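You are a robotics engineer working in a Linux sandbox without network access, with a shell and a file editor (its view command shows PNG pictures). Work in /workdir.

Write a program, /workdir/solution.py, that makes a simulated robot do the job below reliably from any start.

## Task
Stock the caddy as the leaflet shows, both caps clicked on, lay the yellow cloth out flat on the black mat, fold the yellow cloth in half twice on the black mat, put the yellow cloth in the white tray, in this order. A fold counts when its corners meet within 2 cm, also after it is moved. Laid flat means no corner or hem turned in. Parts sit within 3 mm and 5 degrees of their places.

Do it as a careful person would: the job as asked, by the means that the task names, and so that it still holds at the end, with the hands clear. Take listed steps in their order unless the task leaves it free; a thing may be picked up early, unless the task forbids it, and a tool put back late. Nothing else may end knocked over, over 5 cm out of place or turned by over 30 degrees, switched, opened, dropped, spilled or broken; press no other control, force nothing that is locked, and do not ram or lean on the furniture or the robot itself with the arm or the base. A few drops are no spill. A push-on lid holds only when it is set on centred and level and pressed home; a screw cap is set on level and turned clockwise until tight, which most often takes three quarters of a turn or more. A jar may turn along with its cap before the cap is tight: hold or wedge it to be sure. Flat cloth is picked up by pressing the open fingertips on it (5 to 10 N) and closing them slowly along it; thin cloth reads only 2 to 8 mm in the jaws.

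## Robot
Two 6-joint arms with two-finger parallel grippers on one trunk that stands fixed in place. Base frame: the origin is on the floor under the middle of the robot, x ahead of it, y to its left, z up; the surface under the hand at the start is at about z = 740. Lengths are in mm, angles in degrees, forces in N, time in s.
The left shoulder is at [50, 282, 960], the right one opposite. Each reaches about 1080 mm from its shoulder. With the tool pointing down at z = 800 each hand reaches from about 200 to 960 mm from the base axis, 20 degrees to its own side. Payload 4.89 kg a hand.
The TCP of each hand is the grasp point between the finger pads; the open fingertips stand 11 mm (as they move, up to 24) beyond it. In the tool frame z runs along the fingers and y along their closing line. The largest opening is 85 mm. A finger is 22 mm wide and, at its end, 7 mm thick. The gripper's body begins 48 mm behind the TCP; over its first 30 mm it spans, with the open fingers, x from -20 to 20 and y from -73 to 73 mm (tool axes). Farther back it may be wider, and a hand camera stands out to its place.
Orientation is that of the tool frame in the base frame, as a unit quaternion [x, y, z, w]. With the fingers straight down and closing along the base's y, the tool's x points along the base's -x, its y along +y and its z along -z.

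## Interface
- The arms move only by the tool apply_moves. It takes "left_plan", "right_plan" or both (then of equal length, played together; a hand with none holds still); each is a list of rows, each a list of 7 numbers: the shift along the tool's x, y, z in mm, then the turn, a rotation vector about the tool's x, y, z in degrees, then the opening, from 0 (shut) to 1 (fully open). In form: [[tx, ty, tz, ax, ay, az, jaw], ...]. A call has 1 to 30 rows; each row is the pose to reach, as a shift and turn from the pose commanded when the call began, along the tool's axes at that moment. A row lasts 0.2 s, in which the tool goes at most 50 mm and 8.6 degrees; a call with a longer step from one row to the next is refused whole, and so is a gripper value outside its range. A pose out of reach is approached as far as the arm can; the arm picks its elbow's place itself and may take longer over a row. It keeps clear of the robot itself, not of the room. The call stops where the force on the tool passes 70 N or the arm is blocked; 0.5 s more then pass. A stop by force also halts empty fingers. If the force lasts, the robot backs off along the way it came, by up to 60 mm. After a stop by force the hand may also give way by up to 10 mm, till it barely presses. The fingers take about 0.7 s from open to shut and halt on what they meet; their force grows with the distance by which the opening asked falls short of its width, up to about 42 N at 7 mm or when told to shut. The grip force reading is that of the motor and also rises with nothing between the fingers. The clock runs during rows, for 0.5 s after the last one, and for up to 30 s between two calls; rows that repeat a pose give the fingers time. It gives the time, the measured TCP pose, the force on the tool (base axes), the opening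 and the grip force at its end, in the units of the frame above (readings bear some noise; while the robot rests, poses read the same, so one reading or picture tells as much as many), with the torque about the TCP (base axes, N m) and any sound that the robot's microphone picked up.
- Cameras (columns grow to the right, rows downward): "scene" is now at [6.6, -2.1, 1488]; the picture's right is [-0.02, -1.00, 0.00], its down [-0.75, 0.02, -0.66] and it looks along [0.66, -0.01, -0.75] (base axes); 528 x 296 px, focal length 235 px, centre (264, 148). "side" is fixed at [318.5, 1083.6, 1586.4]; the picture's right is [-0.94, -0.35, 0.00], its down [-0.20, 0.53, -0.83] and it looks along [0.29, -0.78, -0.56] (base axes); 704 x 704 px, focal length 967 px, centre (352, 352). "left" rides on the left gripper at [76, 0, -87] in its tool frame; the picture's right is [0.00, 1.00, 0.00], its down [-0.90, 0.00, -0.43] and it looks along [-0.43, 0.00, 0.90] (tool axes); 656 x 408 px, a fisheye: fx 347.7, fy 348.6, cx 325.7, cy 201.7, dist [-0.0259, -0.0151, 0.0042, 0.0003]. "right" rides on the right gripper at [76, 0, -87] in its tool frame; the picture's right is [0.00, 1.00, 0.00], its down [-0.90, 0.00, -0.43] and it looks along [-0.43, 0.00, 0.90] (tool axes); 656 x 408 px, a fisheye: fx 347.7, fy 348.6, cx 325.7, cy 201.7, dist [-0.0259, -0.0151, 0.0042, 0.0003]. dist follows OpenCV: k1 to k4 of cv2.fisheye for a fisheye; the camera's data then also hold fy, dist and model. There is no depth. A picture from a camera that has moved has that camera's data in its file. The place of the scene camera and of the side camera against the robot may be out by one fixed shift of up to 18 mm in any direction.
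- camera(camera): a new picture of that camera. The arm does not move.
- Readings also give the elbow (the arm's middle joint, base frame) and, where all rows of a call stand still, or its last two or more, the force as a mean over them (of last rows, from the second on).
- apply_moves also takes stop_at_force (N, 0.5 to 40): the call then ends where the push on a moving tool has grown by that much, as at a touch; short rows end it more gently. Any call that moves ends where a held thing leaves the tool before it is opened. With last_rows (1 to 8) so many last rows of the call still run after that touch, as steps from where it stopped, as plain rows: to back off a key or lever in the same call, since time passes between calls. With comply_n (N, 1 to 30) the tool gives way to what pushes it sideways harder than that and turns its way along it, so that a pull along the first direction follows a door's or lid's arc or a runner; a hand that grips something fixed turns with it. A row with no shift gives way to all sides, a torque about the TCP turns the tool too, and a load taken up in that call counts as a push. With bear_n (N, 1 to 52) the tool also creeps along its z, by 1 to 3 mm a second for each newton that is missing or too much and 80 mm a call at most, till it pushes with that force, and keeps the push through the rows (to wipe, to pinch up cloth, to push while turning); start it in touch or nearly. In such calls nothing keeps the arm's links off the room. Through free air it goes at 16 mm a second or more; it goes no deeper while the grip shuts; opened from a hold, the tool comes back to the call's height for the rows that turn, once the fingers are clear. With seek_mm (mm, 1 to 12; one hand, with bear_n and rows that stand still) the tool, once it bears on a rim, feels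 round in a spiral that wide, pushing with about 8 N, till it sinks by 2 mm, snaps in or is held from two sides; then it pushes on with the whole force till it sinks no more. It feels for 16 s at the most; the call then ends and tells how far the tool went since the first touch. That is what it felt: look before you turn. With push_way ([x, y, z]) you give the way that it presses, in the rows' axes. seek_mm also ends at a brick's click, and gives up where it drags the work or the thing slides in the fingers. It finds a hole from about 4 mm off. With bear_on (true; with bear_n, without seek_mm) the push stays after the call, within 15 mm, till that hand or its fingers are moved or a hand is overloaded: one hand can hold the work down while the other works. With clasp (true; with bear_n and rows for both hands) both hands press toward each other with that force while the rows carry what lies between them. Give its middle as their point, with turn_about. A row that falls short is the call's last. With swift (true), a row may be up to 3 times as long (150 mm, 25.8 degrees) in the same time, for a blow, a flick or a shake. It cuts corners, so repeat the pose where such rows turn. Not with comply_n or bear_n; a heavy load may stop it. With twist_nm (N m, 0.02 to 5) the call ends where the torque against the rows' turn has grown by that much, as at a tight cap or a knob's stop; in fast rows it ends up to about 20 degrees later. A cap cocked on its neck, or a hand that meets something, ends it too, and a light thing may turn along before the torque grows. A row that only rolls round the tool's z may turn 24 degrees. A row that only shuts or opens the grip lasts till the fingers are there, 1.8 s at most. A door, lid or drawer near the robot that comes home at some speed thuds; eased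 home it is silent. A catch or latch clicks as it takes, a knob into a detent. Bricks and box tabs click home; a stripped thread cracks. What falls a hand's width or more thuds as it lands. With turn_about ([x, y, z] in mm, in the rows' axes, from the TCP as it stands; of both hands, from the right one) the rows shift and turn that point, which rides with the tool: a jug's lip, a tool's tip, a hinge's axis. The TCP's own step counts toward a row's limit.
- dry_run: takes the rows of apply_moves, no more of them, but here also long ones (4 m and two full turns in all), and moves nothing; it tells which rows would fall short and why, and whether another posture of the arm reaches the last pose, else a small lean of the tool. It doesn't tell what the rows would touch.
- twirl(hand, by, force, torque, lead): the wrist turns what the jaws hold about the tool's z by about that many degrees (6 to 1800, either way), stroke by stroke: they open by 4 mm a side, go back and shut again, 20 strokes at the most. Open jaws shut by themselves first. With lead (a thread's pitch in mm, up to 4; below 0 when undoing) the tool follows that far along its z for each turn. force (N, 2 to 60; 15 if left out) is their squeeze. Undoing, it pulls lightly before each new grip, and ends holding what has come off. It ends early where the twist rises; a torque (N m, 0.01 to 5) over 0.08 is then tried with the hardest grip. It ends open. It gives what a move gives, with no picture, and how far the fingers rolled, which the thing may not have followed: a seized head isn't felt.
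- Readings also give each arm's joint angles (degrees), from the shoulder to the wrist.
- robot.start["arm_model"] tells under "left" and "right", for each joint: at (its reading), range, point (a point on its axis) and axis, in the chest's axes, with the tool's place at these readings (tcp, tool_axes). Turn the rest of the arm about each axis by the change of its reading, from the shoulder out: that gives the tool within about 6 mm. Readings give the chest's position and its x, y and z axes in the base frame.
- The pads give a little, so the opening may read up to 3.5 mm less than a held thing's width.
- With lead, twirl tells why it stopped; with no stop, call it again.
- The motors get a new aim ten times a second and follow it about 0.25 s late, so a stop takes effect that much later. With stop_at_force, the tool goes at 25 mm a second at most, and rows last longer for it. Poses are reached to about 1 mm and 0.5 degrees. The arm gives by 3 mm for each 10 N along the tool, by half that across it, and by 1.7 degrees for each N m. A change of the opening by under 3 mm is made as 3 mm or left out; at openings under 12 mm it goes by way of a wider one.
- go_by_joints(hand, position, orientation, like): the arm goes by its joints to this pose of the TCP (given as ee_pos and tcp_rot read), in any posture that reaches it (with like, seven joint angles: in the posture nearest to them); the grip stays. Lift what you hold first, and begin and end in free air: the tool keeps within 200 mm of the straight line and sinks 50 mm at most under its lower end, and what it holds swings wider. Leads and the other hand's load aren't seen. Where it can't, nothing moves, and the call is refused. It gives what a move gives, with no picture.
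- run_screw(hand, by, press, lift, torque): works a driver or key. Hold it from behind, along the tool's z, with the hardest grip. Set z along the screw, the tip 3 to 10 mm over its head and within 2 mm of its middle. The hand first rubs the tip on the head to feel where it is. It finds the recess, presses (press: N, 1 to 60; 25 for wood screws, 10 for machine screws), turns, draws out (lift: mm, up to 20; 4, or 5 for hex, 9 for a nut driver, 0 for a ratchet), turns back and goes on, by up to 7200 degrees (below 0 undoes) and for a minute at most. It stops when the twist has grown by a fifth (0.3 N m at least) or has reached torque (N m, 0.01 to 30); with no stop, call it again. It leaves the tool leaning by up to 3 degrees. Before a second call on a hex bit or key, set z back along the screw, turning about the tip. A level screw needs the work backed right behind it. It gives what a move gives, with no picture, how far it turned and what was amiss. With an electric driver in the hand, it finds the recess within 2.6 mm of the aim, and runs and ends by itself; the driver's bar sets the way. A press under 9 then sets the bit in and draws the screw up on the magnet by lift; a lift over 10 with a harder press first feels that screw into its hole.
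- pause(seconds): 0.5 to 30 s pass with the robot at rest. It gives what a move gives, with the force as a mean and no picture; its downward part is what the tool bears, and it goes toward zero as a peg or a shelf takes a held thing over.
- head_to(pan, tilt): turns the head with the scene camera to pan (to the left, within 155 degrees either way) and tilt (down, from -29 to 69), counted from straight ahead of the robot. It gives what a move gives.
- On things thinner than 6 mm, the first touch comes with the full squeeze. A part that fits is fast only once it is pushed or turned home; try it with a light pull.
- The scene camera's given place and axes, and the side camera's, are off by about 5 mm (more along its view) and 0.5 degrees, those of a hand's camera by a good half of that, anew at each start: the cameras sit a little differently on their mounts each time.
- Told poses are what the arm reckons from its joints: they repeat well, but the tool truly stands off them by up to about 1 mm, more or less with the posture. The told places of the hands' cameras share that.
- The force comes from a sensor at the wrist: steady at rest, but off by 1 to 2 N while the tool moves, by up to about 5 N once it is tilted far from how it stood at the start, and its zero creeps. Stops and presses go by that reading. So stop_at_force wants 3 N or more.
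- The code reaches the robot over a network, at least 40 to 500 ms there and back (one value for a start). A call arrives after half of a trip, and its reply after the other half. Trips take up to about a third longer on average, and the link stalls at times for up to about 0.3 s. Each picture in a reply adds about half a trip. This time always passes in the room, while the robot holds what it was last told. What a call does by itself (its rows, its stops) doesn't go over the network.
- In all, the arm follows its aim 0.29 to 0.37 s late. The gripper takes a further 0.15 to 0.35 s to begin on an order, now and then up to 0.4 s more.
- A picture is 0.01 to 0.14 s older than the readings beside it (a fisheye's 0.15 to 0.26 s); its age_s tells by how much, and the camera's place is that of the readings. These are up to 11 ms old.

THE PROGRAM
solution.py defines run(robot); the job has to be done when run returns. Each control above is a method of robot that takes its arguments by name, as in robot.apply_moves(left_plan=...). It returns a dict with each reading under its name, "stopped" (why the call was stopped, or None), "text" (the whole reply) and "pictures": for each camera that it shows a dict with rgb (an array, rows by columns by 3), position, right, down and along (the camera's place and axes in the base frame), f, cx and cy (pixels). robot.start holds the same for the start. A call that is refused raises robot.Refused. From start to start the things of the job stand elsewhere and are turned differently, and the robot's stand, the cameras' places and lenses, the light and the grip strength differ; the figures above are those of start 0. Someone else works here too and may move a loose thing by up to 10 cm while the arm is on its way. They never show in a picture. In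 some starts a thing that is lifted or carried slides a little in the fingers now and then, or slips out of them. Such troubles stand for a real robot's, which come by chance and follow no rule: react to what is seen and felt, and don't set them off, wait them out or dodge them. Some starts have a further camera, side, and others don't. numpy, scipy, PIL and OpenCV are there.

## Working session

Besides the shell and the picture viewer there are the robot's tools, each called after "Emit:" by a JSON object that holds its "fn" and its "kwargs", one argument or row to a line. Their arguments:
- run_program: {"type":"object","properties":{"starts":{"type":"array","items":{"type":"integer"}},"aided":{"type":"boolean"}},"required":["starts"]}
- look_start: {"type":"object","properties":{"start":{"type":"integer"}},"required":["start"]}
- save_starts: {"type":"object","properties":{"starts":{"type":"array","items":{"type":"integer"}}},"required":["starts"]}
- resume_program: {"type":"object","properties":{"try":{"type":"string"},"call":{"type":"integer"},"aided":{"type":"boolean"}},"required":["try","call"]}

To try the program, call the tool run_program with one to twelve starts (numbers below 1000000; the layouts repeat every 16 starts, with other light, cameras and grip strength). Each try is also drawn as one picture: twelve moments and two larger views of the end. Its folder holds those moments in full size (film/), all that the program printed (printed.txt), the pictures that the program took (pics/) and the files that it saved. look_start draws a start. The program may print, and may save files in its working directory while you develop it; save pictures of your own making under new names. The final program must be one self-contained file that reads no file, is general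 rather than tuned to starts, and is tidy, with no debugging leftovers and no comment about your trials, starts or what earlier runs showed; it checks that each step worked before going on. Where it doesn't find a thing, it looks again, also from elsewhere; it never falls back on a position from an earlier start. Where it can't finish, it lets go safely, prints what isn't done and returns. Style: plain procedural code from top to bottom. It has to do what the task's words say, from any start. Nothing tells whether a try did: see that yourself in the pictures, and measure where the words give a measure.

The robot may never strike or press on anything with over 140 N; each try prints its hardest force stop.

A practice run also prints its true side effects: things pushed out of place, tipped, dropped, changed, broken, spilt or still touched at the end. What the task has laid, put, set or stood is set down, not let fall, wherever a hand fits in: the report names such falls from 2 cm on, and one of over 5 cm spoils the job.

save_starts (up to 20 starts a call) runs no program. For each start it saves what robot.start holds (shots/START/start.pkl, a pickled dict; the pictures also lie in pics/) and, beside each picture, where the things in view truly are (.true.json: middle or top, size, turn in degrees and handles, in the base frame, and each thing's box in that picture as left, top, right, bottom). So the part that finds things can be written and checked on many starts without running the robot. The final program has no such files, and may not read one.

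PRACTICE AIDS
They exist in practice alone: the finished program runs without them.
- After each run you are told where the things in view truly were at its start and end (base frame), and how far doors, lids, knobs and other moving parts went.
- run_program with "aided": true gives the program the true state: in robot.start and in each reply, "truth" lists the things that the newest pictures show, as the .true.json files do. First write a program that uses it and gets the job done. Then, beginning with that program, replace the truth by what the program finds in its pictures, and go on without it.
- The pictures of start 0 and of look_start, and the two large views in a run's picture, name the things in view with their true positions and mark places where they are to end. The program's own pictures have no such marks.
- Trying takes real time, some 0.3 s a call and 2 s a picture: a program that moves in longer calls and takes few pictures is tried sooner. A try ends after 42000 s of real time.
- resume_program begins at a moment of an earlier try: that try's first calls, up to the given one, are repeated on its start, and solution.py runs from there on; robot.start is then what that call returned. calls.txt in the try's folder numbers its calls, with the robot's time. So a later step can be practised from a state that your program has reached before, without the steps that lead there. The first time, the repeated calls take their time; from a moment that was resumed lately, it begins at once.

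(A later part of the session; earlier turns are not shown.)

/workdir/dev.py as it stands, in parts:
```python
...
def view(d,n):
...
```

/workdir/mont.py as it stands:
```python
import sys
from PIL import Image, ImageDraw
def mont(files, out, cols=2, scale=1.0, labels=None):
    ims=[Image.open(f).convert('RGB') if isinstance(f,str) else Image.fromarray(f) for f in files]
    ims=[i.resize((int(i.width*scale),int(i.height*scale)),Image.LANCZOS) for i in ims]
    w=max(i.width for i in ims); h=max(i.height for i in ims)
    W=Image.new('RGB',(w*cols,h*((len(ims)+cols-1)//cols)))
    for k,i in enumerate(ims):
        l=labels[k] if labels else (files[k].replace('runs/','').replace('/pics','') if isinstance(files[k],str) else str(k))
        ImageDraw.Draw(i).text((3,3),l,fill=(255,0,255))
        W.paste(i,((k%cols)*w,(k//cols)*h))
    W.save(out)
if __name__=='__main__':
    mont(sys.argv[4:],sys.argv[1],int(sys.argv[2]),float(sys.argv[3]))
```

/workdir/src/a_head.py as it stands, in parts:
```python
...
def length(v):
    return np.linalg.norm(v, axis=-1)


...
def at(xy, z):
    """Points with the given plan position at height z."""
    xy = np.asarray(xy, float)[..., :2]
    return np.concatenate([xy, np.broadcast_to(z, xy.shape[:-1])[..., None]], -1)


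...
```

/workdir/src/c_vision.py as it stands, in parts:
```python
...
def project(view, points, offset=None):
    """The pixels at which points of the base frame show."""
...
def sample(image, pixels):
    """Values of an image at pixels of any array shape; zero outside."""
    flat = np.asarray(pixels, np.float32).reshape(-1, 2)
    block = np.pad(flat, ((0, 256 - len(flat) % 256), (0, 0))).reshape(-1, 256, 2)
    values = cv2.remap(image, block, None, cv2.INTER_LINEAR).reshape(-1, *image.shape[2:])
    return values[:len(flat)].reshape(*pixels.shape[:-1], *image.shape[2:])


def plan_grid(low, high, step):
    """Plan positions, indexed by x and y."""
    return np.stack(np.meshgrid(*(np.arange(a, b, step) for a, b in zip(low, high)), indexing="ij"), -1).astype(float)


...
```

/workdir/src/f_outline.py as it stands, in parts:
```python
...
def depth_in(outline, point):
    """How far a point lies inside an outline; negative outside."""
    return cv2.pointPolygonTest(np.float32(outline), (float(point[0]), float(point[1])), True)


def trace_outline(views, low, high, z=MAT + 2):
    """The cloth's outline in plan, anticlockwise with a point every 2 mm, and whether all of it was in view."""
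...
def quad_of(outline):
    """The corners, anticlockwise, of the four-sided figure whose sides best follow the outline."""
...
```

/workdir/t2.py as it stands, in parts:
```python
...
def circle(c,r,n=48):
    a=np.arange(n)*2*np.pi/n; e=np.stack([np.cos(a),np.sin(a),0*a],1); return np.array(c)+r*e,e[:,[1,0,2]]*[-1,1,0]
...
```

```bash
cd /workdir && cat src/c_vision.py | head -150; cat summ.py rs.sh mk.py x_e1.py x_e2.py x_e4.py lg.sh; ls; ls runs | tail -30
```

```text
# ---------------------------------------------------------------- pictures

def make_view(picture, hand, readings):
    view = dict(picture, hand=hand)
    view["axes"] = np.array([picture["right"], picture["down"], picture["along"]], float)
    view["smooth"] = cv2.GaussianBlur(picture["rgb"].astype(np.float32), (0, 0), 0.8)
    view["tones"] = tones(view["smooth"])
    view["relief"] = tones(view["smooth"] + 20) * np.float32([1.6, 2.0, 1.0])
    place, axes = pose(hand, readings)
    half, end = readings[hand + "_width"] / 2, tip(readings[hand + "_width"])
    clear = np.ones(picture["rgb"].shape[:2], np.float32)
    for side in (-1, 1):
        pad = [(x, half + y, end + z) for x in (-12, 12) for y in (-1, 9) for z in (1, -45)]
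        link = [(x, half + y, end + z) for x in (-15, 15) for y, z in ((0, -36), (9, -22), (30, -40), (36, -62), (0, -62))]
        for corners in (pad, link):
            pixels = project(view, place + (np.array(corners) * [1, side, 1]) @ axes.T)
            cv2.fillConvexPoly(clear, cv2.convexHull(np.round(pixels).astype(np.int32)), 0)
    clear[:3] = clear[-25:] = clear[:, :3] = clear[:, -3:] = 0
    view["clear"] = clear
    return view


def look(robot, hand):
    return make_view(robot.camera(camera=hand)["pictures"][hand], hand, now)


def look_from(robot, hand, place, yaw, pitch=0.0):
    """Put the hand's camera at this place, or as near as it reaches, and take a picture."""
    axes = down(yaw, pitch)
    place = place - axes @ CAMERA
    while overreach(hand, place, axes[:, 2]) > 0:
        place = place + 10 * at(unit(ARM_BASE[hand] - place[:2]), 0)
    go(robot, hand, place, axes, settle=2)
    return look(robot, hand)


def look_both_ways(robot, hand, spot, z):
    """Two opposite views of one spot, which between them show how the camera sits on the hand."""
    yaws = middle_yaw(hand, spot) + np.array([-85, 85])
    if lean_and_yaw(hand, *pose(hand))[3] > yaws.mean():
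        yaws = yaws[::-1]
    return [look_from(robot, hand, at(spot[:2] - CAMERA[0] * toward(yaw), z), yaw) for yaw in yaws]


def project(view, points, offset=None):
    """The pixels at which points of the base frame show."""
    offset = mount[view["hand"]] if offset is None else offset
    d = (points - np.asarray(view["position"])) @ (turn(offset[3:]) @ view["axes"]).T + offset[:3]
    r = np.maximum(np.hypot(d[..., 0], d[..., 1]), 1e-9)
    angle = np.minimum(np.arctan2(r, d[..., 2]), 1.5)
    if view.get("model") == "fisheye":
        bent = angle * np.polyval([*view["dist"][::-1], 1], angle ** 2)
    else:
        bent = np.tan(angle)
    return d[..., :2] * (bent / r)[..., None] * [view["f"], view.get("fy", view["f"])] + [view["cx"], view["cy"]]


def sample(image, pixels):
    """Values of an image at pixels of any array shape; zero outside."""
    flat = np.asarray(pixels, np.float32).reshape(-1, 2)
    block = np.pad(flat, ((0, 256 - len(flat) % 256), (0, 0))).reshape(-1, 256, 2)
    values = cv2.remap(image, block, None, cv2.INTER_LINEAR).reshape(-1, *image.shape[2:])
    return values[:len(flat)].reshape(*pixels.shape[:-1], *image.shape[2:])


def plan_grid(low, high, step):
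    """Plan positions, indexed by x and y."""
    return np.stack(np.meshgrid(*(np.arange(a, b, step) for a, b in zip(low, high)), indexing="ij"), -1).astype(float)


def tones(rgb):
    """Warmth, greenness and lightness, on a log scale so that light and colour cast only add to them."""
    r, g, b = np.moveaxis(np.log(rgb + 8), -1, 0)
    return np.stack([r - b, g - (r + b) / 2, g], -1)


def balance(views):
    """Take the black mat, the dark area in front of the robot, as the camera's neutral colour."""
    spots = at(plan_grid((420, -200), (840, 220), 8), MAT)
    seen = np.vstack([sample(v["tones"], project(v, spots))[shown(v, spots) > 0.99] for v in views])
    dark = seen[:, 2] < np.percentile(seen[:, 2], 20) + 0.25
    neutral[views[0]["hand"]] = np.median(seen[dark], 0)


COLOURS = {  # for warmth, greenness and lightness: the edges (none, full) of each colour
    "teal": ([(-0.1, -0.3)], [(0.14, 0.24)], [(-0.1, 0.3)]),
    "blue": ([(-0.06, -0.18)], [(0.2, 0.14)], []),
    "white": ([(0.42, 0.28), (-0.12, -0.03)], [(0.15, 0.09)], [(0.25, 0.5)]),
    "bristle": ([(0.42, 0.28), (-0.02, 0.07)], [(0.15, 0.09)], [(0.7, 0.45)]),
    "brown": ([(0.62, 0.76), (1.25, 1.1)], [(-0.08, 0.0), (0.22, 0.15)], []),
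    "red": ([(0.3, 0.55)], [(-0.03, -0.14)], []),
    "green": ([(-0.35, -0.2), (0.4, 0.25)], [(0.07, 0.16)], []),
    "black": ([(0.35, 0.2), (-0.3, -0.15)], [(0.18, 0.1)], [(0.55, 0.35)]),
    "wood": ([(0.33, 0.45), (0.85, 0.72)], [(0.02, 0.05), (0.16, 0.12)], []),
    "yellow": ([(0.55, 0.8)], [(0.14, 0.24)], []),
}


def colour_at(view, colour, points):
    """How much each point shows this colour, from 0 to 1."""
    if colour not in view:
        tone = view["tones"] - neutral[view["hand"]]
        share = view["clear"].copy()
        for k, limits in enumerate(COLOURS[colour]):
            for none, full in limits:
                share *= ramp(tone[..., k], none, full)
        view[colour] = share
    return sample(view[colour], project(view, points))


def shown(view, points):
    return colour_at(view, "clear", points)


def edge_pixels(view, points, tangents):
    pixels = project(view, points)
    return pixels, unit(project(view, points + 0.1 * tangents) - pixels)[..., ::-1] * [1, -1]


def edge_support(view, points, tangents):
    """How clearly the picture has edges along these points, summed over their last axis."""
    pixels, normals = edge_pixels(view, points, tangents)
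    across, along = (length(sample(view["relief"], pixels + 1.3 * d) - sample(view["relief"], pixels - 1.3 * d))
                     for d in (normals, normals[..., ::-1] * [1, -1]))
    return (np.tanh(np.maximum(across - 1.5 * along, 0) / 0.2) * shown(view, points)).sum(-1)


def nearest_edges(view, points, tangents, reach):
    """For each point of a model's edges: the strongest edge across it, the edge's normal, and whether there is one."""
    pixels, normals = edge_pixels(view, points, tangents)
    steps = np.arange(-reach - 2.25, reach + 2.3, 0.125)
    lines = [sample(view[kind], pixels[:, None] + steps[:, None] * normals[:, None]) for kind in ("relief", "smooth")]
    contrast, slope = (length(line[:, 16:] - line[:, :-16]) for line in lines)
    steps = steps[8:-8]
    peak = (contrast >= np.roll(contrast, 1, 1)) & (contrast >= np.roll(contrast, -1, 1)) & (np.abs(steps) < reach + 0.7)
    merit = contrast * peak * (1 - 0.3 * (steps / (reach + 2)) ** 2)
    # The log scale finds edges in any light but draws them toward their dark side; the plain values place them.
    close = np.abs(steps - steps[merit.argmax(1), None]) <= 1.25
    found = pixels + steps[(slope * close).argmax(1), None] * normals
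    in_view = shown(view, points) > 0.5
    return found, normals, in_view & (merit.max(1) > 0.06), in_view


def fit_edges(views, edges_of, place, axes, slack, reaches=(6, 4, 2.5, 1.5), calibrate=False):
    """Move a model till its edges lie on those in the views.

    slack: how far it may shift (mm) and turn (degrees) along and about its own axes.
    Gives the place, the axes and the share of its edges that were met. With calibrate, the camera's mount is fitted too.
    """
import sys,re,glob
for d in sorted(glob.glob('runs/%s_*'%sys.argv[1])):
    if len(sys.argv)>2 and d.split('start')[1] not in sys.argv[2:]: continue
    out=[]; n=0; who=''; on=False
    for l in open(d+'/log.txt'):
        if l.startswith('  # V'): out.append('='.join(l.split()[2:])); continue
        m=re.match(r'(\d+) (\S+)',l)
        if m:
            n,who=m.groups(); last=l
            if not on: continue
            if 'approached' in l: out.append('SHORT:%s@%s'%(who.split('/')[0],n))
            elif 'left the tool' in l: out.append('LEFT@%s'%n)
            elif 'passed' in l or 'block' in l: out.append('STOP:%s@%s'%(who,n))
            elif 'meet' in l: out.append('MEET@%s'%n)
            if 'pinch/go_through' in l or re.search('take_by_faces [5-9] ',l): out.append(''.join(a+'%.0f'%float(b) for a,b in re.findall(r' ([lr]) \[.*?w([\d.]+)',l)))
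        elif '# TRUE' in l and 'take_trailing' not in last and 'take_near' not in last: out.append('>%d@%s'%(100*float(l.split(']] ')[1].split()[0]),n)+('g'+l.split('gaps')[1].split(',')[1].strip() if do=='fold1' else 'g'+l.split(',')[-1].strip(' ]\n') if do in('fold2','tray') else '') if on else '')
        elif '# span' in l: out.append('s%.0f'%float(l.split()[2]))
        elif '# DO' in l: do=l.split()[2]; out.append('| '+do); on=True
    print(d[14:],' '.join(out))
#!/bin/bash
# summary of the last N resume runs
A=""
for d in $(ls runs | tail -${1:-1}); do echo "== $d"
awk '/^[0-9]/{n=$1} /TRUE/{sub(/# TRUE/,n)} {print}' runs/$d/log.txt | grep -E "${2:-gaps|# [eDi]|# folded|faces 13|approached|left the|passed|meet|real}" | grep -v see_cloth | sed -E "s/\('(cleaning|screen|dusting|swab|spray|battery|bit|pick|leaflet|black|teal|white)[^)]*\) ?//g; s/\('yellow cloth', //; s/, /,/g; s/\.[0-9]+([], )])/\1/g; s/ +/ /g; s/take_at_edge.//; s/CENTRE [^ ]* [^ ]* //" | cut -c1-140
A="$A $d"
done
python3 - $A <<'P'
import sys,glob,cv2,numpy as np
from mont import mont
ims=[];lab=[]
for d in sys.argv[1:]:
    for f in sorted(glob.glob('runs/%s/o*.png'%d)):
        im=cv2.imread(f)[45:-45,45:-45,::-1]; ims.append(np.uint8(np.clip(im*(215/np.percentile(im[...,0],93)),0,255))); lab.append(d[9:]+':'+f[-7:-4])
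mont(ims,'v/a.png',7,0.55,lab)
P
import sys,re,subprocess,glob
run,x=sys.argv[1:3]; S=[]
for d in glob.glob('runs/%s*'%run):
    L=[l for l in open(d+'/log.txt') if l.startswith('  # mat')]
    P=[[list(map(float,g.split())) for g in re.findall(r'\[([^]]*)\]',l)] for l in L]
    if len(L)>1: S.append((P[0][0][:2],float(L[0].split(']')[1].split()[0]),P[0][1],P[1][1],P[0][2],P[1][2]))
open('x_tmp.py','w').write(open('x_lib.py').read()+'\nSETUP = %r\n'%(S,)+open(x).read())
subprocess.run(['python3','build.py','x_tmp.py'])
def run(robot):
    room = begin(robot)
    outline = see_cloth(robot, room["mat"])
    for folds in range(3):
        trace("DO", ["fold1", "fold2", "tray"][folds])
        (fold_in_half if folds < 2 else put_away)(robot, room, outline)
        outline = stand_back(robot, room["mat"])
        if not lies_folded(outline, min(folds + 1, 2)): break
    trace("in tray", in_tray(room["tray"], outline))
def run(robot):
    room = begin(robot)
    outline = see_cloth(robot, room["mat"])
    fold_in_half(robot, room, outline)
    lies_folded(stand_back(robot, room["mat"]), 2)
def run(robot):
    room = begin(robot)
    outline = see_cloth(robot, room["mat"])
    if take_anywhere(robot, room, outline, 0):
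        open_out(robot, room)
    lies_flat(stand_back(robot, room["mat"]))
#!/bin/bash
# lg.sh dir from to [pattern]
awk -v a=$2 -v b=$3 '/^[0-9]/{n=$1} n>=a&&n<=b' runs/$1/log.txt | grep -E "${4:-yellow|#|jaws|left the|real}" | sed -E "s/\('(cleaning|screen|dusting|swab|spray|battery|bit|pick|leaflet|black|teal)[^)]*\) ?//g; s/\('yellow cloth', //; s/, /,/g; s/\.[0-9]([],])/\1/g" | cut -c1-150
M17.pkl
build.py
ch.py
crop.py
dev.py
e.sh
ed.py
ex.py
fake.py
kin.py
lg.sh
lib0.py
lst.py
m0.npy
mk.py
mont.py
oc.py
om.py
pics
pk.py
pst.py
rs.sh
runs
sh.sh
shots
solution.py
src
src_old1
src_old2
src_old3
src_old4
src_old5
start0
summ.py
sv.py
t1.py
t10.py
t11.py
t12.py
t13.py
t14.py
t15.py
t16.py
t17.py
t18.py
t2.py
t3.py
t4.py
t5.py
t6.py
t7.py
t8.py
t9.py
top.py
tr.py
v
x_cloth.py
x_drop.py
x_e1.py
x_e2.py
x_e3.py
x_e4.py
x_edge.py
x_flip.py
x_lib.py
x_mid.py
x_p2.py
x_tmp.py
059_start196
060_start198
061_start200
062_start203
063_start196
064_start201
065_start200
066_start196
067_start198
068_start203
069_start198
070_start196
071_start203
072_start198
073_start205
074_start194
075_start192
076_start206
077_start208
077_start209
077_start210
077_start211
077_start212
077_start213
077_start214
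077_start215
077_start217
077_start218
077_start220
077_start223
```

```bash
cd /workdir && python3 summ.py 077; cat x_lib.py oc.py ch.py ex.py
```

```text
208  | open r2 l2 s331 r3 s241 >77@222 | hem l3r3 >98@242 | hem l3r3 >97@262 | hem l3r3 >99@282 | hem l3r3 >99@302 | hem l3r3 >99@322 | open r2 l3 s253 r6 s256 >80@372 | hem l3r3 >96@392 | hem l3r3 >97@412 | hem l3r3 >95@432 | hem l3r3 >99@452 | hem l3r3 >96@472 | fold1 >99@485g286 l2r2 >50@509g10 | fold2 >50@521g295 l3r3 >27@546g17 | tray >27@560g21 l5r5 >26@587g21
209  | open r2 l2 s338 r2 s275 >92@205 | hem l3r2 >98@225 | fold1 >100@237g291 l2r2 >50@261g11 | fold2 >52@277g293 l2r2 >27@301g13 | tray >27@319g17 l5r4 SHORT:carry@338 >16@347g18 | open r0 r5 >18@377 | open r4 l3 s166 >23@418 | open r4 >27@441 | open r3 l2 s341 r2 s257 >74@496 | hem l2r2 >90@516 | hem l2r2 >94@536 | hem l2r2 >98@556 | hem l2r3 >98@576 | hem l2r2 >96@596 | open r2 l3 s256 r2 s256 >40@651 | open r3 l4 s224 r2 s262 >65@702 | hem l3r2 >94@722 | fold1 >95@734g274 l2r2 >50@758g22 | fold2 >50@770g299 l2r2 >26@795g36 | tray >26@814g35 l4r4 SHORT:carry@833 >18@842g38 | open
210  | open r4 l2 s314 r3 s262 >94@210 | hem l3r3 >77@230 | hem l3r3 >94@250 | hem l3r3 >98@270 | fold1 >98@286g284 l2r2 >49@310g6 | fold2 >52@327g293 l2r2 >26@351g10 | tray >26@369g23 l5r4 >27@396g30
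211  | open r4 l3 s279 r2 s260 >89@201 | hem l3r3 >96@226 | hem l2r3 >88@250 | hem l3r2 >97@270 | hem l3r3 >100@290 | hem l3r3 >97@310 | open r0 r2 l3 s300 r3 s224 >84@374 | hem l3r2 >97@394 | hem l8r3 >98@414 | hem l3r3 >97@434 | fold1 >98@450g292 l2r2 >50@474g9 | fold2 >52@492g298 l2r2 >26@516g19 | tray >26@536g32 l4r5 >26@563g37
212  | open r3 l2 s307 r2 s266 >96@205 | hem l3r3 >98@225 | hem l3r11 >99@245 | hem l3r3 >99@265 | hem l3r10 >100@285 | hem l3r3 >100@305 | open r2 l3 s264 r3 s244 >79@356 | hem l3r3 >98@376 | hem l3r2 >99@396 | hem l3r3 >100@416 | hem l3r2 >98@436 | hem l3r3 >99@456 | open r2 l2 s269 r3 s214 >82@506 | hem l2r2 >100@526 | hem l3r3 >99@546 | hem l3r2 >97@566 | fold1 >98@582g285 l2r2 >50@606g24 | fold2 >50@622g292 l3r4 >27@646g26 | tray >26@664g21 >26@680g24 l5r6 >26@707g21
213  | open r4 l3 s256 r2 s226 >75@201 | hem l2r3 >97@221 | fold1 >98@233g292 l2r2 >49@257g19 | fold2 >50@274g298 l2r2 >27@298g11 | tray >26@316g13 l4r4 >26@343g10
214  | open r4 l3 s317 r2 s270 >91@208 | hem l2r3 >99@228 | hem l3r3 >100@248 | hem l3r2 >100@268 | hem l3r3 >100@289 | hem l2r2 >100@309 | open r0 r3 l0 l2 s260 >47@365 | hem l0r4 l4 >50@394 | open r1 >20@409 | open r7 >16@436 | open r6 >17@463 | open r4 l3 s257 r2 s266 >69@514 | hem l3r3 >96@534 | hem l3r3 >97@554 | hem l3r3 >95@575 | hem l3r4 >98@596 | hem l3r3 >96@616 | open r0 r6 l2 s358 r3 s258 >94@676 | hem l2r3 >96@696 | hem l2r2 >98@716 | hem l2r3 >97@737 | hem l2r3 >97@758 | hem l2r2 >98@779 | open r1 LEFT@788 >24@794 | open r6
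215  | open r3 l3 s254 r2 s217 >49@204 | hem l3r2 >98@224 | hem l3r3 >99@244 | fold1 >100@260g294 l2r2 >50@284g7 | fold2 >52@301g296 l2r3 >27@325g19 | tray >27@343g23 >27@359g25 l4r4 >27@386g24
217  | open r4 l2 s241 r3 s237 >70@226 | hem l3r7 >97@246 | fold1 >99@258g281 l2r2 >51@282g18 | fold2 >50@295g291 l2r3 >26@319g13 | tray >26@333g17 l4r4 >27@360g18
218  | open r4 l2 LEFT@201 s295 r0 r3 s399 >30@236 | open r4 >26@258 | open r4 l2 s319 r2 s394 >45@309 | hem l4r4 >48@329 | open r3 l3 s362 r3 s248 >96@379 | hem l3r3 >97@399 | hem l3r2 >97@419 | hem l3r3 >98@439 | hem l3r3 >98@459 | hem l3r3 >98@479 | open r2 l2 s297 r3 s269 >92@530 | hem l3r3 >97@550 | hem l3r3 >98@570 | hem l3r3 >99@590 | hem l3r3 >98@610 | hem l3r3 >98@630 | open r2 l2 s287 r3 s259 >75@680 | hem l2r2 >94@700 | hem l8r2 >88@720 | hem l2r3 >92@740 | hem l2r2 >97@760 | hem l2r3 >95@780 | open r0 r3 l2 LEFT@811 s399 >21@820 | open r5 >24@849 | open r3 l3
220  | open r6 l2 s293 r3 s224 >85@202 | hem l3r3 >98@222 | hem l3r3 >98@242 | hem l3r3 >99@262 | fold1 >100@278g293 l2r2 >51@302g7 | fold2 >51@318g294 l2r2 >27@343g29 | tray >27@361g31 >27@377g36 l4r11 >26@404g21
223  | open r4 l4 s251 >27@367 | open r6 >21@390 | open r4 l2 s229 r3 s213 >79@441 | hem l3r2 >80@461 | hem l2r3 >97@481 | hem l3r3 >97@501 | fold1 >99@513g288 l2r2 >52@537g10 | fold2 >51@553g294 l2r2 >26@578g26 | tray >27@592g29 >28@608g29 l5r4 >27@635g29
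V = dict(tip=30, margin=36, short=7, lean=40, face=13, low=14, top=(7, 15), **{"in": 0})
def begin(robot):
    note(robot.start)
    T = {t["name"]: t for t in robot.camera(camera="scene")["truth"]}
    m, yaw, ml, mr, nl, nr = min(SETUP, key=lambda s: length(np.array(s[0]) - T["black mat"]["top"][:2]))
    for hand in HANDS:
        asked[hand] = min(now[hand + "_width"], FULL) if now[hand + "_width"] > 11 else 0
    mount.update(left=np.array(ml), right=np.array(mr)); neutral.update(left=np.array(nl), right=np.array(nr))
    mat = [np.array([*m, 742.]), turn(UP * yaw)]
    caddy = (np.array(T["cleaning caddy"]["centre"]), turn(UP * T["cleaning caddy"]["yaw"]))
    t = T["white tray"]
    return dict(mat=mat, caddy=caddy, tray=(np.array(t.get("top", t.get("centre"))), turn(UP * wrap(t["yaw"], 90))), lane=lane_of(mat), middle=(at(on_mat(mat, np.clip(620 - mat[0][0], -60, 25), lane_of(mat)[0] + 20), MAT), mat[1]))

def truth(robot, cam="right"):
    T = {t["name"]: t for t in robot.camera(camera=cam)["truth"]}
    return np.array(T["yellow cloth"]["own_corners"]) if "yellow cloth" in T else None

def peek(robot, what, hand="left"):
    T = {t["name"]: t for t in robot.camera(camera=hand)["truth"]}
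    if "yellow cloth" in T:
        c = np.array(T["yellow cloth"]["own_corners"]); trace("REL", what, c[1, :2].astype(int).tolist(), (c - [*c[1, :2], 743]).astype(int).tolist())

def nudge(robot, hand, place, by, force=5, opening=0):
    way = unit(by)
    grip = (np.array(place, float), left_of(way), wrap(heading(way), 180))
    hover(robot, {hand: grip}, opening, 0)
    play(robot, {hand: [(*pose(hand), opening)] * 9}, bear_n=force)
    p, a = pose(hand)
    play(robot, {hand: [(p + at(by, 0) * s, a, opening) for s in (.2, .4, .6, .8, 1, 1)]}, bear_n=force)
    rise(robot, [hand], 830, step=15)
# outline pictures with true corners and grips marked: oc.py RUN cols scale start:from-to ...
import sys,re,glob,cv2,numpy as np
from mont import mont
run,cols,sc=sys.argv[1],int(sys.argv[2]),float(sys.argv[3]); ims=[];lab=[]
for a in sys.argv[4:]:
    s,r=a.split(':'); lo,hi=map(int,r.split('-')); d='runs/%s_start%s'%(run,s)
    L=open(d+'/log.txt').read().splitlines(); n=0; cur=None
    import pickle,dev
    for i,l in enumerate(L):
        if l[0].isdigit(): n=int(l.split()[0])
        if not lo<=n<=hi: continue
        if '# TRUE' in l:
            c=np.array(eval(l[l.index('[['):l.index(']]')+2]))
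            f=d+'/o%03d.png'%n; im=cv2.imread(f)
            if im is None: continue
            m=re.search(r'CENTRE (\S+) (\S+)',l)
            if m: mid=np.array([float(m[1]),float(m[2])])
            else:
                ns=[n]+([n-2] if 'see_cloth' in L[i-2] else []); vs=[dev.view(d[5:],k) for k in ns]; o,_=dev.trace_outline(vs,np.array([200,-650.]),np.array([1200,450.])); mid=(o.min(0)+o.max(0))/2
            im=np.uint8(np.clip(im[...,::-1]*(215/np.percentile(im[...,2],93)),0,255)).copy()
            px=lambda p,mid=mid:(int(229-(p[1]-mid[1])),int(229-(p[0]-mid[0])))
            for k,p in enumerate(c): cv2.circle(im,px(p),5,[(255,0,0),(0,255,0),(60,120,255),(255,255,255)][k],-1)
            ims.append(im); lab.append('%s:%d'%(s,n)); cur=(im,px)
        if cur and 'pinch/go_through' in l:
            for p in re.findall(r' [lr] (\[.*?\])',l): cv2.drawMarker(cur[0],cur[1](eval(p)),(255,0,255),cv2.MARKER_CROSS,16,2)
mont([i[15:-15,30:-30] for i in ims],'v/a.png',cols,sc,lab)
# chain pictures of runs: outlines (true corners, grips) and scene shots while hanging. ch.py cols scale dir[:from-to] ...
import sys,re,cv2,numpy as np,dev
from mont import mont
ims=[];lab=[]
for a in sys.argv[3:]:
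    d,_,r=a.partition(':'); lo,hi=map(int,(r or '0-9999').split('-')); n=0; cur=None
    L=open('runs/%s/log.txt'%d).read().splitlines()
    for i,l in enumerate(L):
        if l[0].isdigit(): n=int(l.split()[0])
        if not lo<=n<=hi: continue
        if 'carry' in l and ' l [' in l and ' r [' in l: H=np.array([eval(p) for p in re.findall(r' [lr] (\[.*?\])',l)])
        if 'CAM scene' in l and 'draw_out' in l:
            continue; im=np.pad(v['rgb'],((99,99),(99,99),(0,0)))[u[1]+99-62:u[1]+99+62,u[0]+99-75:u[0]+99+75]
            ims.append(cv2.resize(im,(400,430),interpolation=cv2.INTER_CUBIC)); lab.append('%d s%s'%(n,L[i-1].split(')')[1].split()[0]))
        if '# TRUE' in l:
            c=np.array(eval(l[l.index('[['):l.index(']]')+2])); im=cv2.imread('runs/%s/o%03d.png'%(d,n))
            if im is None: continue
            m=re.search(r'CENTRE (\S+) (\S+)',l); mid=np.array([float(m[1]),float(m[2])])
            im=np.uint8(np.clip(im[...,::-1]*(215/np.percentile(im[...,2],93)),0,255)).copy()
            px=lambda p,mid=mid:(int(229-(p[1]-mid[1])),int(229-(p[0]-mid[0])))
            for k,p in enumerate(c): cv2.circle(im,px(p),5,[(255,0,0),(0,255,0),(60,120,255),(255,255,255)][k],-1)
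            ims.append(im[15:-15,30:-30]); lab.append('%s:%d'%(d[9:],n)); cur=(im,px)
        if cur and 'pinch/go_through' in l:
            for p in re.findall(r' [lr] (\[.*?\])',l): cv2.drawMarker(cur[0],cur[1](eval(p)),(255,0,255),cv2.MARKER_CROSS,16,2)
mont(ims,'v/a.png',int(sys.argv[1]),float(sys.argv[2]),lab)
from dev import *
import os
d=sys.argv[1]; ims=[];lab=[]
for a in sys.argv[3:]:
    dd,n=(a.split(':') if ':' in a else (d,a))
    if '_' not in dd: dd=d.split('_')[0]+'_start'+dd
    if n[0]=='o':
        im=cv2.imread('runs/%s/o%03d.png'%(dd,int(n[1:])))[45:-45,45:-45,::-1]; im=np.uint8(np.clip(im*(215/np.percentile(im[...,0],90)),0,255)); im=cv2.resize(im,(300,300),interpolation=cv2.INTER_AREA)
    else:
        v=view(dd,int(n)); im=v['rgb'][60:360,175:475].astype(float); im=np.uint8(np.clip((im/255)**.7*270,0,255))
    ims.append(im); lab.append(a)
mont(ims,'v/a.png',int(sys.argv[2]),1.0,lab)
```

```bash
cd /workdir && for s in 208 211 212 214 218; do echo == $s; awk '/^[0-9]/{n=$1} /# flat\?/{print n, $0} /# DO fold1/{print "FOLD"}' runs/077_start$s/log.txt | sed -E 's/\.[0-9]+([] ])/\1/g; s/ +/ /g'; done
```

```text
== 208
242 # flat? 1 [296 294 291 292 ] [0 1 2 3] [22 9 12 1]
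262 # flat? 1 [286 294 291 294] [2 1 0 1] [-0 17 2 2]
282 # flat? 1 [295 296 290 295] [0 0 1 4] [20 4 3 1]
302 # flat? 1 [286 296 288 295] [2 0 0 2] [-1 17 3 1]
322 # flat? 1 [294 297 289 295] [0 0 2 2] [12 4 1 0]
392 # flat? 1 [291 294 284 291] [2 0 0 2 ] [ 5 15 3 0]
412 # flat? 1 [296 296 284 291 ] [1 1 1 4] [11 6 -0 -0]
432 # flat? 1 [286 297 287 292] [1 0 1 2 ] [ 2 10 2 1]
452 # flat? 1 [293 298 284 294] [0 0 1 1] [10 4 1 0]
472 # flat? 1 [287 295 285 294] [1 0 1 3 ] [3 8 3 0]
FOLD
== 211
270 # flat? 1 [291 284 296 292] [2 0 0 0] [-0 3 6 21]
290 # flat? 1 [293 289 297 296] [1 0 0 0] [17 3 3 3]
310 # flat? 1 [294 287 297 285] [3 0 1 0] [-1 2 5 17]
394 # flat? 0 [289 290 291 287] [2 1 1 0] [-0 7 0 17]
414 # flat? 1 [292 285 296 295] [1 1 1 1] [15 0 8 3]
434 # flat? 1 [292 289 296 287] [2 1 1 1 ] [-0 3 0 9]
FOLD
== 212
225 # flat? 1 [289 294 297 290] [1 0 0 1] [ 5 5 22 5]
245 # flat? 1 [291 299 296 286] [3 0 0 1] [ 7 22 3 6]
265 # flat? 1 [291 294 297 290] [2 0 1 0] [ 6 7 19 4]
285 # flat? 1 [294 296 297 289] [1 0 0 1] [ 6 17 3 5]
305 # flat? 1 [293 292 297 290] [1 0 0 1] [ 5 6 16 4]
376 # flat? 1 [292 293 293 282] [1 1. 1 1] [ 2 4 21 3]
396 # flat? 1 [293 298 297 284] [2 0 1 1] [ 1 19 3 4]
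416 # flat? 1 [295 292 296 289] [3 0 1 0] [ 6 4 19 3]
436 # flat? 1 [294 294 297 283] [3 0 0 0] [ 1 22 2 4]
456 # flat? 1 [296 290 295 289] [2 0 1 1. ] [ 5 3 20 3]
526 # flat? 1 [292 295 294 294] [0 1 2 0 ] [ 2 8 3 20 ]
546 # flat? 1 [293 288 294 294] [2 1 1 0] [10 0 7 2]
566 # flat? 1 [284 284 299 291] [2 0 1 1] [1 7 2 9]
FOLD
== 214
228 # flat? 1 [292 296 292 292] [0 0 1 0] [ 5 1 11 4]
248 # flat? 1 [293 298 290 294] [0 0 1 1] [ 3 1 2 15]
268 # flat? 1 [295 295 293 295] [1 1 1 0] [ 2 3 12 3 ]
289 # flat? 1 [294 298 290 295] [0 0 0 2] [ 3 3 2 16]
309 # flat? 1 [296 296 292 295] [0 2 0 1] [ 3 3 14 3 ]
534 # flat? 0 [293 288 286 285] [1 1 1 3] [ 0 21 3 8]
554 # flat? 1 [292 295 286 288] [0 1 1 0 ] [19 4 5 2]
575 # flat? 0 [294 291 283 286] [1 0 0 3] [ 1 19 3 5]
596 # flat? 1 [297 294 285 292] [1 1 1 0] [20 4 5 3]
616 # flat? 0 [293 287 284 288] [1 0 1 3] [ 0 20 3 6]
696 # flat? 1 [290 292 285 293] [0 1 0 1 ] [ 3 11 4 17]
716 # flat? 1 [292 289 287 296] [0 0 1 6 ] [15 1 13 2]
737 # flat? 1 [289 295 283 293] [0 0 1 1 ] [ 5 8 3 19]
758 # flat? 1 [288 293 290 293] [1 1 1 5 ] [10 1 15 1]
779 # flat? 1 [286 294 293 295] [0 0 1 3] [ 4 6 4 20]
== 218
379 # flat? 0 [287 292 296 286] [0 0 2 0 ] [13 10 4 20 ]
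399 # flat? 1 [293 286 292 291] [3 0 1 0] [ 5 1 12 2]
419 # flat? 1 [290 293 294 284 ] [1 0 1. 1] [ 0 14 1 6]
439 # flat? 1 [295 288 294 285] [3 0 1 0] [ 3 1 10 2]
459 # flat? 1 [292 290 297 292] [3 1 1 0] [ 3 11 0 2]
479 # flat? 1 [294 286 295 285] [3 0 0 0] [-0 0 10 3]
550 # flat? 0 [293 284 293 284] [3 1 1 0] [ 0 -1 11 2]
570 # flat? 1 [291 290 295 286] [2 1 1 1] [ 2 14 1 0]
590 # flat? 1 [295 285 293 285] [3 1 0 0] [-0 -0 11 2]
610 # flat? 1 [294 290 295 285] [2 1 1 0] [ 1 14 1 0]
630 # flat? 1 [295 285 294 283] [2 0 0 0] [-0 -0 12 2]
760 # flat? 1 [285 294 296 289 ] [3 0 1 1] [12 1 10 3]
780 # flat? 0 [290 289 292 284] [ 9 -0 1 0] [-0 11 3 12]
```

```bash
cd /workdir && cat > cz.py <<'E'
# zoom on the bluntest corner: cz.py RUN start:n ...
import sys,re,cv2,numpy as np,dev
from mont import mont
ims=[];lab=[]
for a in sys.argv[2:]:
    s,n0=a.split(':'); n0=int(n0); d='%s_start%s'%(sys.argv[1],s); n=0
    for l in open('runs/%s/log.txt'%d):
        if l[0].isdigit(): n=int(l.split()[0])
        if n==n0 and '# TRUE' in l:
            c=np.array(eval(l[l.index('[['):l.index(']]')+2]),float)
    vs=[dev.view(d,k) for k in (n0,n0-2)]
    o,_=dev.trace_outline(vs,np.array([200,-650.]),np.array([1200,450.]))
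    q=dev.quad_of(o); k=np.argmax([-dev.depth_in(o,p) for p in q]); t=c[dev.length(c[:,:2]-q[k]).argmin()]
    print(a,'blunt',round(-dev.depth_in(o,q[k])),'true corner off',(t[:2]-q[k]).round(),t[2],'sides',[round(float(dev.length(c[i]-c[j]))) for i in range(4) for j in range(i)])
    for v in vs:
        g=dev.at(dev.plan_grid(q[k]-60,q[k]+60,0.5)[:240,:240],744)
        im=dev.sample(v['rgb'],dev.project(v,g))[::-1,::-1]
        im=np.uint8(np.clip(im*(215/np.percentile(im[...,0],93)),0,255)).copy()
        cv2.circle(im,(int(119-2*(t[1]-q[k][1])),int(119-2*(t[0]-q[k][0]))),3,(255,0,0),-1)
        cv2.circle(im,(119,119),2,(0,255,255),-1)
        ims.append(im); lab.append(a)
mont(ims,'v/a.png',6,0.9,lab)
E
python3 cz.py 077 208:282 208:302 211:290 211:310 212:245 212:265 212:285 214:248 214:268 214:554 218:419 218:439
```

```text
208:282 blunt 21 true corner off [10. 12.] 743.0 sides [286, 418, 283, 294, 396, 290]
208:302 blunt 17 true corner off [-13.  14.] 761.0 sides [278, 417, 283, 294, 396, 295]
211:290 blunt 17 true corner off [ 16. -10.] 761.0 sides [278, 413, 282, 291, 399, 299]
211:310 blunt 18 true corner off [-18. -23.] 743.0 sides [273, 412, 271, 285, 383, 296]
212:245 blunt 22 true corner off [24. 25.] 757.0 sides [266, 409, 276, 280, 380, 297]
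212:265 blunt 19 true corner off [-22.  25.] 743.0 sides [270, 414, 274, 289, 380, 292]
212:285 blunt 18 true corner off [16. 17.] 763.0 sides [278, 415, 281, 285, 391, 296]
214:248 blunt 16 true corner off [  7. -14.] 762.0 sides [283, 412, 280, 293, 397, 290]
214:268 blunt 13 true corner off [-3. -8.] 743.0 sides [292, 415, 287, 292, 410, 295]
214:554 blunt 19 true corner off [25.  8.] 763.0 sides [277, 412, 268, 290, 384, 291]
218:419 blunt 15 true corner off [ 7. 17.] 758.0 sides [283, 414, 283, 283, 378, 273]
218:439 blunt 10 true corner off [-2.  7.] 743.0 sides [289, 416, 290, 292, 403, 286]/workdir/cz.py:18: RuntimeWarning: divide by zero encountered in scalar divide
  im=np.uint8(np.clip(im*(215/np.percentile(im[...,0],93)),0,255)).copy()
/workdir/cz.py:18: RuntimeWarning: invalid value encountered in multiply
  im=np.uint8(np.clip(im*(215/np.percentile(im[...,0],93)),0,255)).copy()
/workdir/cz.py:18: RuntimeWarning: invalid value encountered in cast
  im=np.uint8(np.clip(im*(215/np.percentile(im[...,0],93)),0,255)).copy()
```

View /workdir/v/a.png

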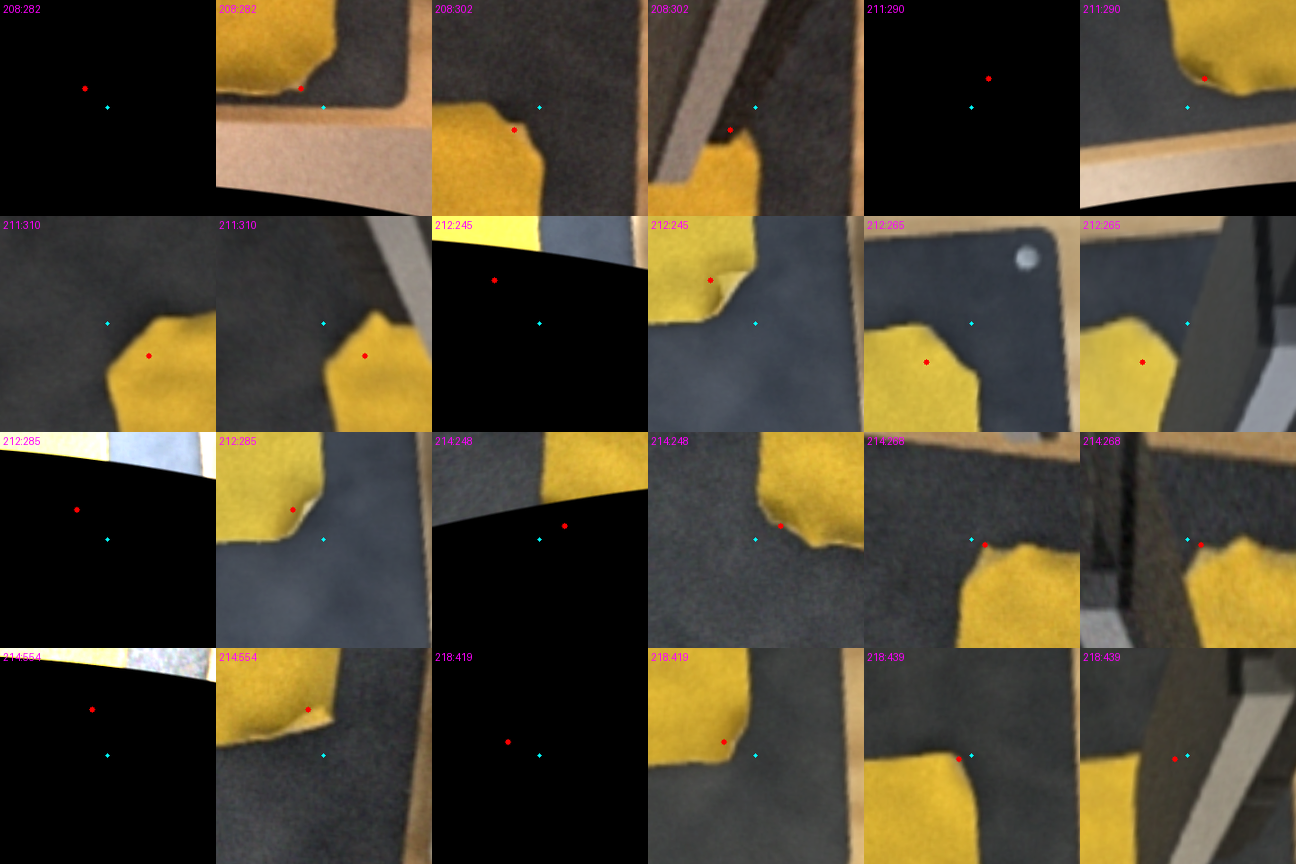

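```bash
cd /workdir && cat > t19.py <<'E'
# for the first chain: which true corner each grip was at, its distance from the TCP while held, and later state of the corners
import sys,re,glob,numpy as np
for d in sorted(glob.glob('runs/%s_*'%sys.argv[1])):
    L=open(d+'/log.txt').read().splitlines(); out=[]; c=None; nd=0; pend=None
    for l in L:
        if '# DO' in l:
            nd+=1
            if nd>3: break
            out.append('|')
        m=re.search(r"'yellow cloth', (\[\[.*?\]\])",l)
        if m: c=np.array(eval(m[1]),float)
        if pend and 'CAM' in l:
            for h,p,w in pend:
                dd=np.linalg.norm(c-(p-[0,0,24]),axis=1); out.append('%s:c%d d%.0f z%.0f w%.0f'%(h,dd.argmin(),dd.min(),c[dd.argmin(),2]-p[2]+24,w))
            pend=None
        if 'pinch/go_through' in l and nd==1: pend=[(a,np.array(eval(b)),float(w)) for a,b,w in re.findall(r' ([lr]) (\[.*?\]).*?w([\d.]+)',l)]
        if '# TRUE' in l and nd>1:
            dg=[np.linalg.norm(c[0]-c[2]),np.linalg.norm(c[1]-c[3])]
            sd=[np.linalg.norm(c[k]-c[k-1])+np.linalg.norm(c[k]-c[(k+1)%4])-584 for k in range(4)]
            out.append('sd%s z%s'%(np.round(sd).astype(int).tolist(),(c[:,2]-743).astype(int).tolist()))
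    print(d[-3:],' '.join(out).replace(', ',','))
E
python3 t19.py 077; python3 t19.py 058
```

```text
208 | r:c3 d44 z-11 w2 l:c0 d12 z10 w2 r:c1 d8 z-5 w3 | sd[-23,-21,-25,-28] z[0,0,8,12] | sd[-12,-22,-5,4] z[8,19,0,0]
209 | r:c3 d29 z-8 w2 l:c1 d1 z1 w2 r:c2 d3 z3 w2 | sd[-7,-6,2,1] z[7,0,0,11] | sd[-1,-1,4,4] z[-1,0,0,4] sd[-289,-284,-280,-285] z[6,0,0,0]
210 | r:c0 d42 z-12 w4 l:c0 d2 z-1 w2 r:c1 d2 z-1 w3 | sd[-136,-130,-118,-123] z[4,0,14,1] | sd[-30,-49,-33,-14] z[1,22,0,0]
211 | r:c3 d45 z-7 w4 l:c1 d2 z2 w3 r:c0 d9 z8 w2 | sd[-8,-36,-26,2] z[1,7,-50,15] | sd[-85,-102,-14,3] z[8,-14,3,0]
212 | r:c3 d45 z-10 w3 l:c0 d1 z-0 w2 r:c1 d8 z-5 w2 | sd[-29,-51,-28,-5] z[0,0,12,12] | sd[-38,-42,-12,-7] z[15,14,0,0]
213 | r:c3 d29 z-11 w4 l:c1 d29 z27 w3 r:c0 d14 z14 w2 | sd[-9,-2,0,-7] z[8,0,0,4] | sd[-6,3,4,-5] z[2,0,0,-6] sd[-293,-283,-270,-279] z[2,0,0,0]
214 | r:c3 d25 z-11 w4 l:c1 d8 z8 w3 r:c2 d4 z4 w2 | sd[-10,-12,-5,-2] z[7,9,0,0] | sd[-8,-22,-14,-1] z[5,19,11,12]
215 | r:c3 d33 z-11 w3 l:c1 d23 z-1 w3 r:c0 d14 z10 w2 | sd[-8,3,-10,-22] z[8,3,0,21] | sd[1,3,-5,-7] z[0,10,13,0]
217 | r:c0 d38 z-14 w4 l:c0 d10 z9 w2 r:c1 d3 z-0 w3 | sd[-20,-16,-14,-18] z[0,0,9,19] | sd[-18,-21,-20,-17] z[4,-13,-1,19] sd[-277,-279,-289,-287] z[0,15,15,12]
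218 | r:c0 d43 z-13 w4 l:c0 d15 z-7 w2 r:c0 d27 z-9 w0 r:c0 d4 z3 w3 | sd[-227,-294,-325,-258] z[12,43,0,66] sd[-158,-269,-322,-211] z[10,17,0,25] | sd[-178,-304,-336,-211] z[54,14,0,0] sd[-414,-272,-133,-275] z[14,14,42,10] sd[-33,-64,-106,-76] z[1,13,11,13]
220 | r:c2 d21 z-6 w6 l:c0 d14 z12 w2 r:c1 d7 z-1 w3 | sd[-22,-32,-15,-6] z[5,0,5,12] | sd[-14,-30,-10,6] z[0,23,0,0]
223 | r:c0 d54 z-10 w4 l:c0 d12 z-10 w4 | sd[-461,-357,-229,-333] z[0,4,32,0] sd[-462,-386,-281,-357] z[0,1,-69,3] | sd[-433,-477,-401,-357] z[11,11,0,0] sd[-243,-376,-242,-109] z[27,1,0,46] sd[-125,-74,-24,-76] z[0,13,0,10]
192 | r:c3 d38 z-10 w2 l:c1 d34 z-12 w0 l:c1 d37 z-12 w0 | sd[-168,-293,-398,-272] z[4,0,4,2] sd[-242,-295,-334,-282] z[0,1,23,63] sd[-330,-136,-283,-477] z[0,26,0,33] sd[-245,-248,-317,-313] z[0,0,0,2] sd[-128,-198,-291,-220] z[31,3,0,10] sd[-194,-162,-122,-154] z[0,43,2,38] sd[-201,-165,-119,-155] z[0,2,2,11] | sd[-267,-324,-352,-295] z[3,0,3,2] sd[-126,-118,-117,-125] z[-1,9,70,11] sd[-473,-312,-119,-280] z[0,24,1,40] sd[-312,-286,-219,-245] z[0,3,51,22] sd[-156,-205,-218,-169] z[0,9,0,0] sd[-193,-243,-338,-288] z[0,49,0,23] sd[-217,-271,-388,-334] z[2,21,0,11]
193 | r:c3 d28 z-9 w2 l:c1 d24 z-10 w3 r:c2 d10 z-6 w8 l:c0 d34 z-2 w3 r:c3 d8 z-1 w4 l:c0 d83 z-11 w3 r:c2 d18 z-10 w4 | sd[-131,-257,-393,-267] z[6,11,0,0] sd[-104,-87,-114,-130] z[0,13,24,0] sd[-193,-211,-142,-124] z[0,44,0,0] sd[-174,-280,-222,-116] z[5,14,2,37] sd[-166,-153,-171,-185] z[25,10,35,5] sd[-242,-224,-290,-308] z[9,16,19,19] sd[-191,-177,-250,-264] z[28,6,24,19] | sd[-203,-264,-257,-196] z[21,7,4,51] sd[-168,-196,-176,-148] z[6,25,0,12] sd[-268,-264,-186,-190] z[0,7,30,10] sd[-284,-330,-491,-444] z[1,0,19,20]
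194 | r:c0 d46 z-12 w3 l:c0 d40 z-9 w0 l:c0 d9 z7 w2 r:c1 d19 z-10 w2 l:c3 d80 z-8 w2 r:c2 d20 z-6 w2 l:c0 d64 z7 w4 r:c3 d34 z-8 w3 | sd[-176,-100,-176,-253] z[10,0,9,36] sd[-171,-141,-195,-225] z[10,26,8,0] sd[-243,-156,-234,-321] z[17,0,24,0] sd[-319,-425,-358,-251] z[13,0,3,32] sd[-333,-435,-359,-257] z[26,0,8,14] | sd[-323,-255,-203,-271] z[9,0,42,24] sd[-203,-197,-241,-247] z[47,2,1,7] sd[-98,-159,-88,-27] z[20,30,0,1] sd[-78,-171,-101,-9] z[15,13,0,1]
195 | r:c3 d42 z-12 w4 l:c0 d36 z9 w2 r:c3 d21 z-9 w2 | sd[-8,0,-3,-11] z[9,9,11,7] | sd[-6,2,1,-8] z[9,3,2,6] sd[-289,-285,-283,-288] z[3,5,5,6]
196 | r:c3 d41 z-8 w3 l:c0 d25 z5 w2 r:c1 d20 z-9 w3 | sd[-31,-6,-25,-50] z[0,5,9,11] | sd[-7,-3,-1,-5] z[7,0,0,0]
197 | r:c0 d34 z-10 w4 l:c1 d26 z9 w2 r:c0 d38 z0 w0 r:c0 d9 z9 w3 l:c2 d72 z-8 w2 r:c1 d22 z-11 w4 l:c3 d34 z1 w2 r:c2 d46 z-3 w0 r:c2 d3 z-2 w3 | sd[-22,-14,-2,-11] z[14,4,3,15] | sd[-14,-13,-3,-4] z[5,-6,3,16] sd[-302,-290,-269,-280] z[5,10,2,3]
198 | r:c2 d23 z9 w4 l:c1 d19 z-8 w3 r:c2 d41 z-6 w0 r:c2 d6 z4 w3 | sd[1,-5,-17,-11] z[0,0,12,11] | sd[2,2,3,3] z[8,11,2,0]
200 | r:c3 d42 z-8 w2 l:c0 d28 z-4 w2 r:c1 d19 z-9 w3 | sd[2,-4,-14,-7] z[4,2,0,10] | sd[7,2,-10,-4] z[4,3,-8,-3] sd[-114,-200,-236,-150] z[4,3,6,7]
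201 | r:c0 d41 z-13 w3 l:c0 d60 z-1 w0 l:c0 d64 z-6 w2 | sd[-8,5,-2,-15] z[0,0,2,16] | sd[-10,3,3,-10] z[-17,0,3,6] sd[-284,-277,-281,-288] z[11,0,1,1]
203 | r:c3 d44 z-4 w4 l:c0 d47 z-9 w0 l:c0 d5 z-3 w3 r:c1 d21 z-8 w2 | sd[-5,0,-18,-22] z[0,0,0,10] | sd[1,-23,-26,-2] z[2,10,7,0]
205 | r:c3 d22 z-10 w4 l:c1 d19 z-1 w3 r:c0 d24 z-9 w2 | sd[-8,-26,-24,-5] z[0,3,4,0] | sd[6,-26,-24,8] z[4,4,0,0]
206 | r:c1 d48 z-10 w2 l:c2 d19 z5 w2 r:c0 d54 z-10 w0 r:c0 d6 z-4 w2 l:c1 d27 z-10 w3 r:c3 d25 z-11 w2 | sd[-436,-464,-440,-412] z[0,0,0,2] sd[-446,-460,-466,-453] z[0,0,0,2] | sd[-389,-356,-414,-447] z[2,8,1,38] sd[-389,-370,-414,-434] z[1,4,0,27]
```

```bash
cd /workdir && cat > hp.py <<'E'
import sys,re,cv2,glob,numpy as np
from mont import mont
ims=[];lab=[]
for d in sorted(glob.glob('runs/%s_*'%sys.argv[1])):
    n=0;k=0;cur=None
    for l in open(d+'/log.txt'):
        if l[0].isdigit(): n=int(l.split()[0])
        if '# TRUE' in l:
            k+=1
            if k>int(sys.argv[2]): break
            c=np.array(eval(l[l.index('[['):l.index(']]')+2])); im=cv2.imread('%s/o%03d.png'%(d,n))
            m=re.search(r'CENTRE (\S+) (\S+)',l); mid=np.array([float(m[1]),float(m[2])])
            im=np.uint8(np.clip(im[...,::-1]*(215/np.percentile(im[...,2],93)),0,255)).copy()
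            px=lambda p,mid=mid:(int(229-(p[1]-mid[1])),int(229-(p[0]-mid[0])))
            for j,p in enumerate(c): cv2.circle(im,px(p),5,[(255,0,0),(0,255,0),(60,120,255),(255,255,255)][j],-1)
            ims.append(im[40:-40,40:-40]); lab.append('%s:%d'%(d[-3:],n)); cur=(im,px)
        if cur and 'pinch/go_through' in l:
            for p in re.findall(r' [lr] (\[.*?\])',l): cv2.drawMarker(cur[0],cur[1](eval(p)),(255,0,255),cv2.MARKER_CROSS,16,2)
mont(ims,'v/a.png',int(sys.argv[3]),float(sys.argv[4]),lab)
E
python3 hp.py 077 4 8 0.5
```

```text
(no output)
```

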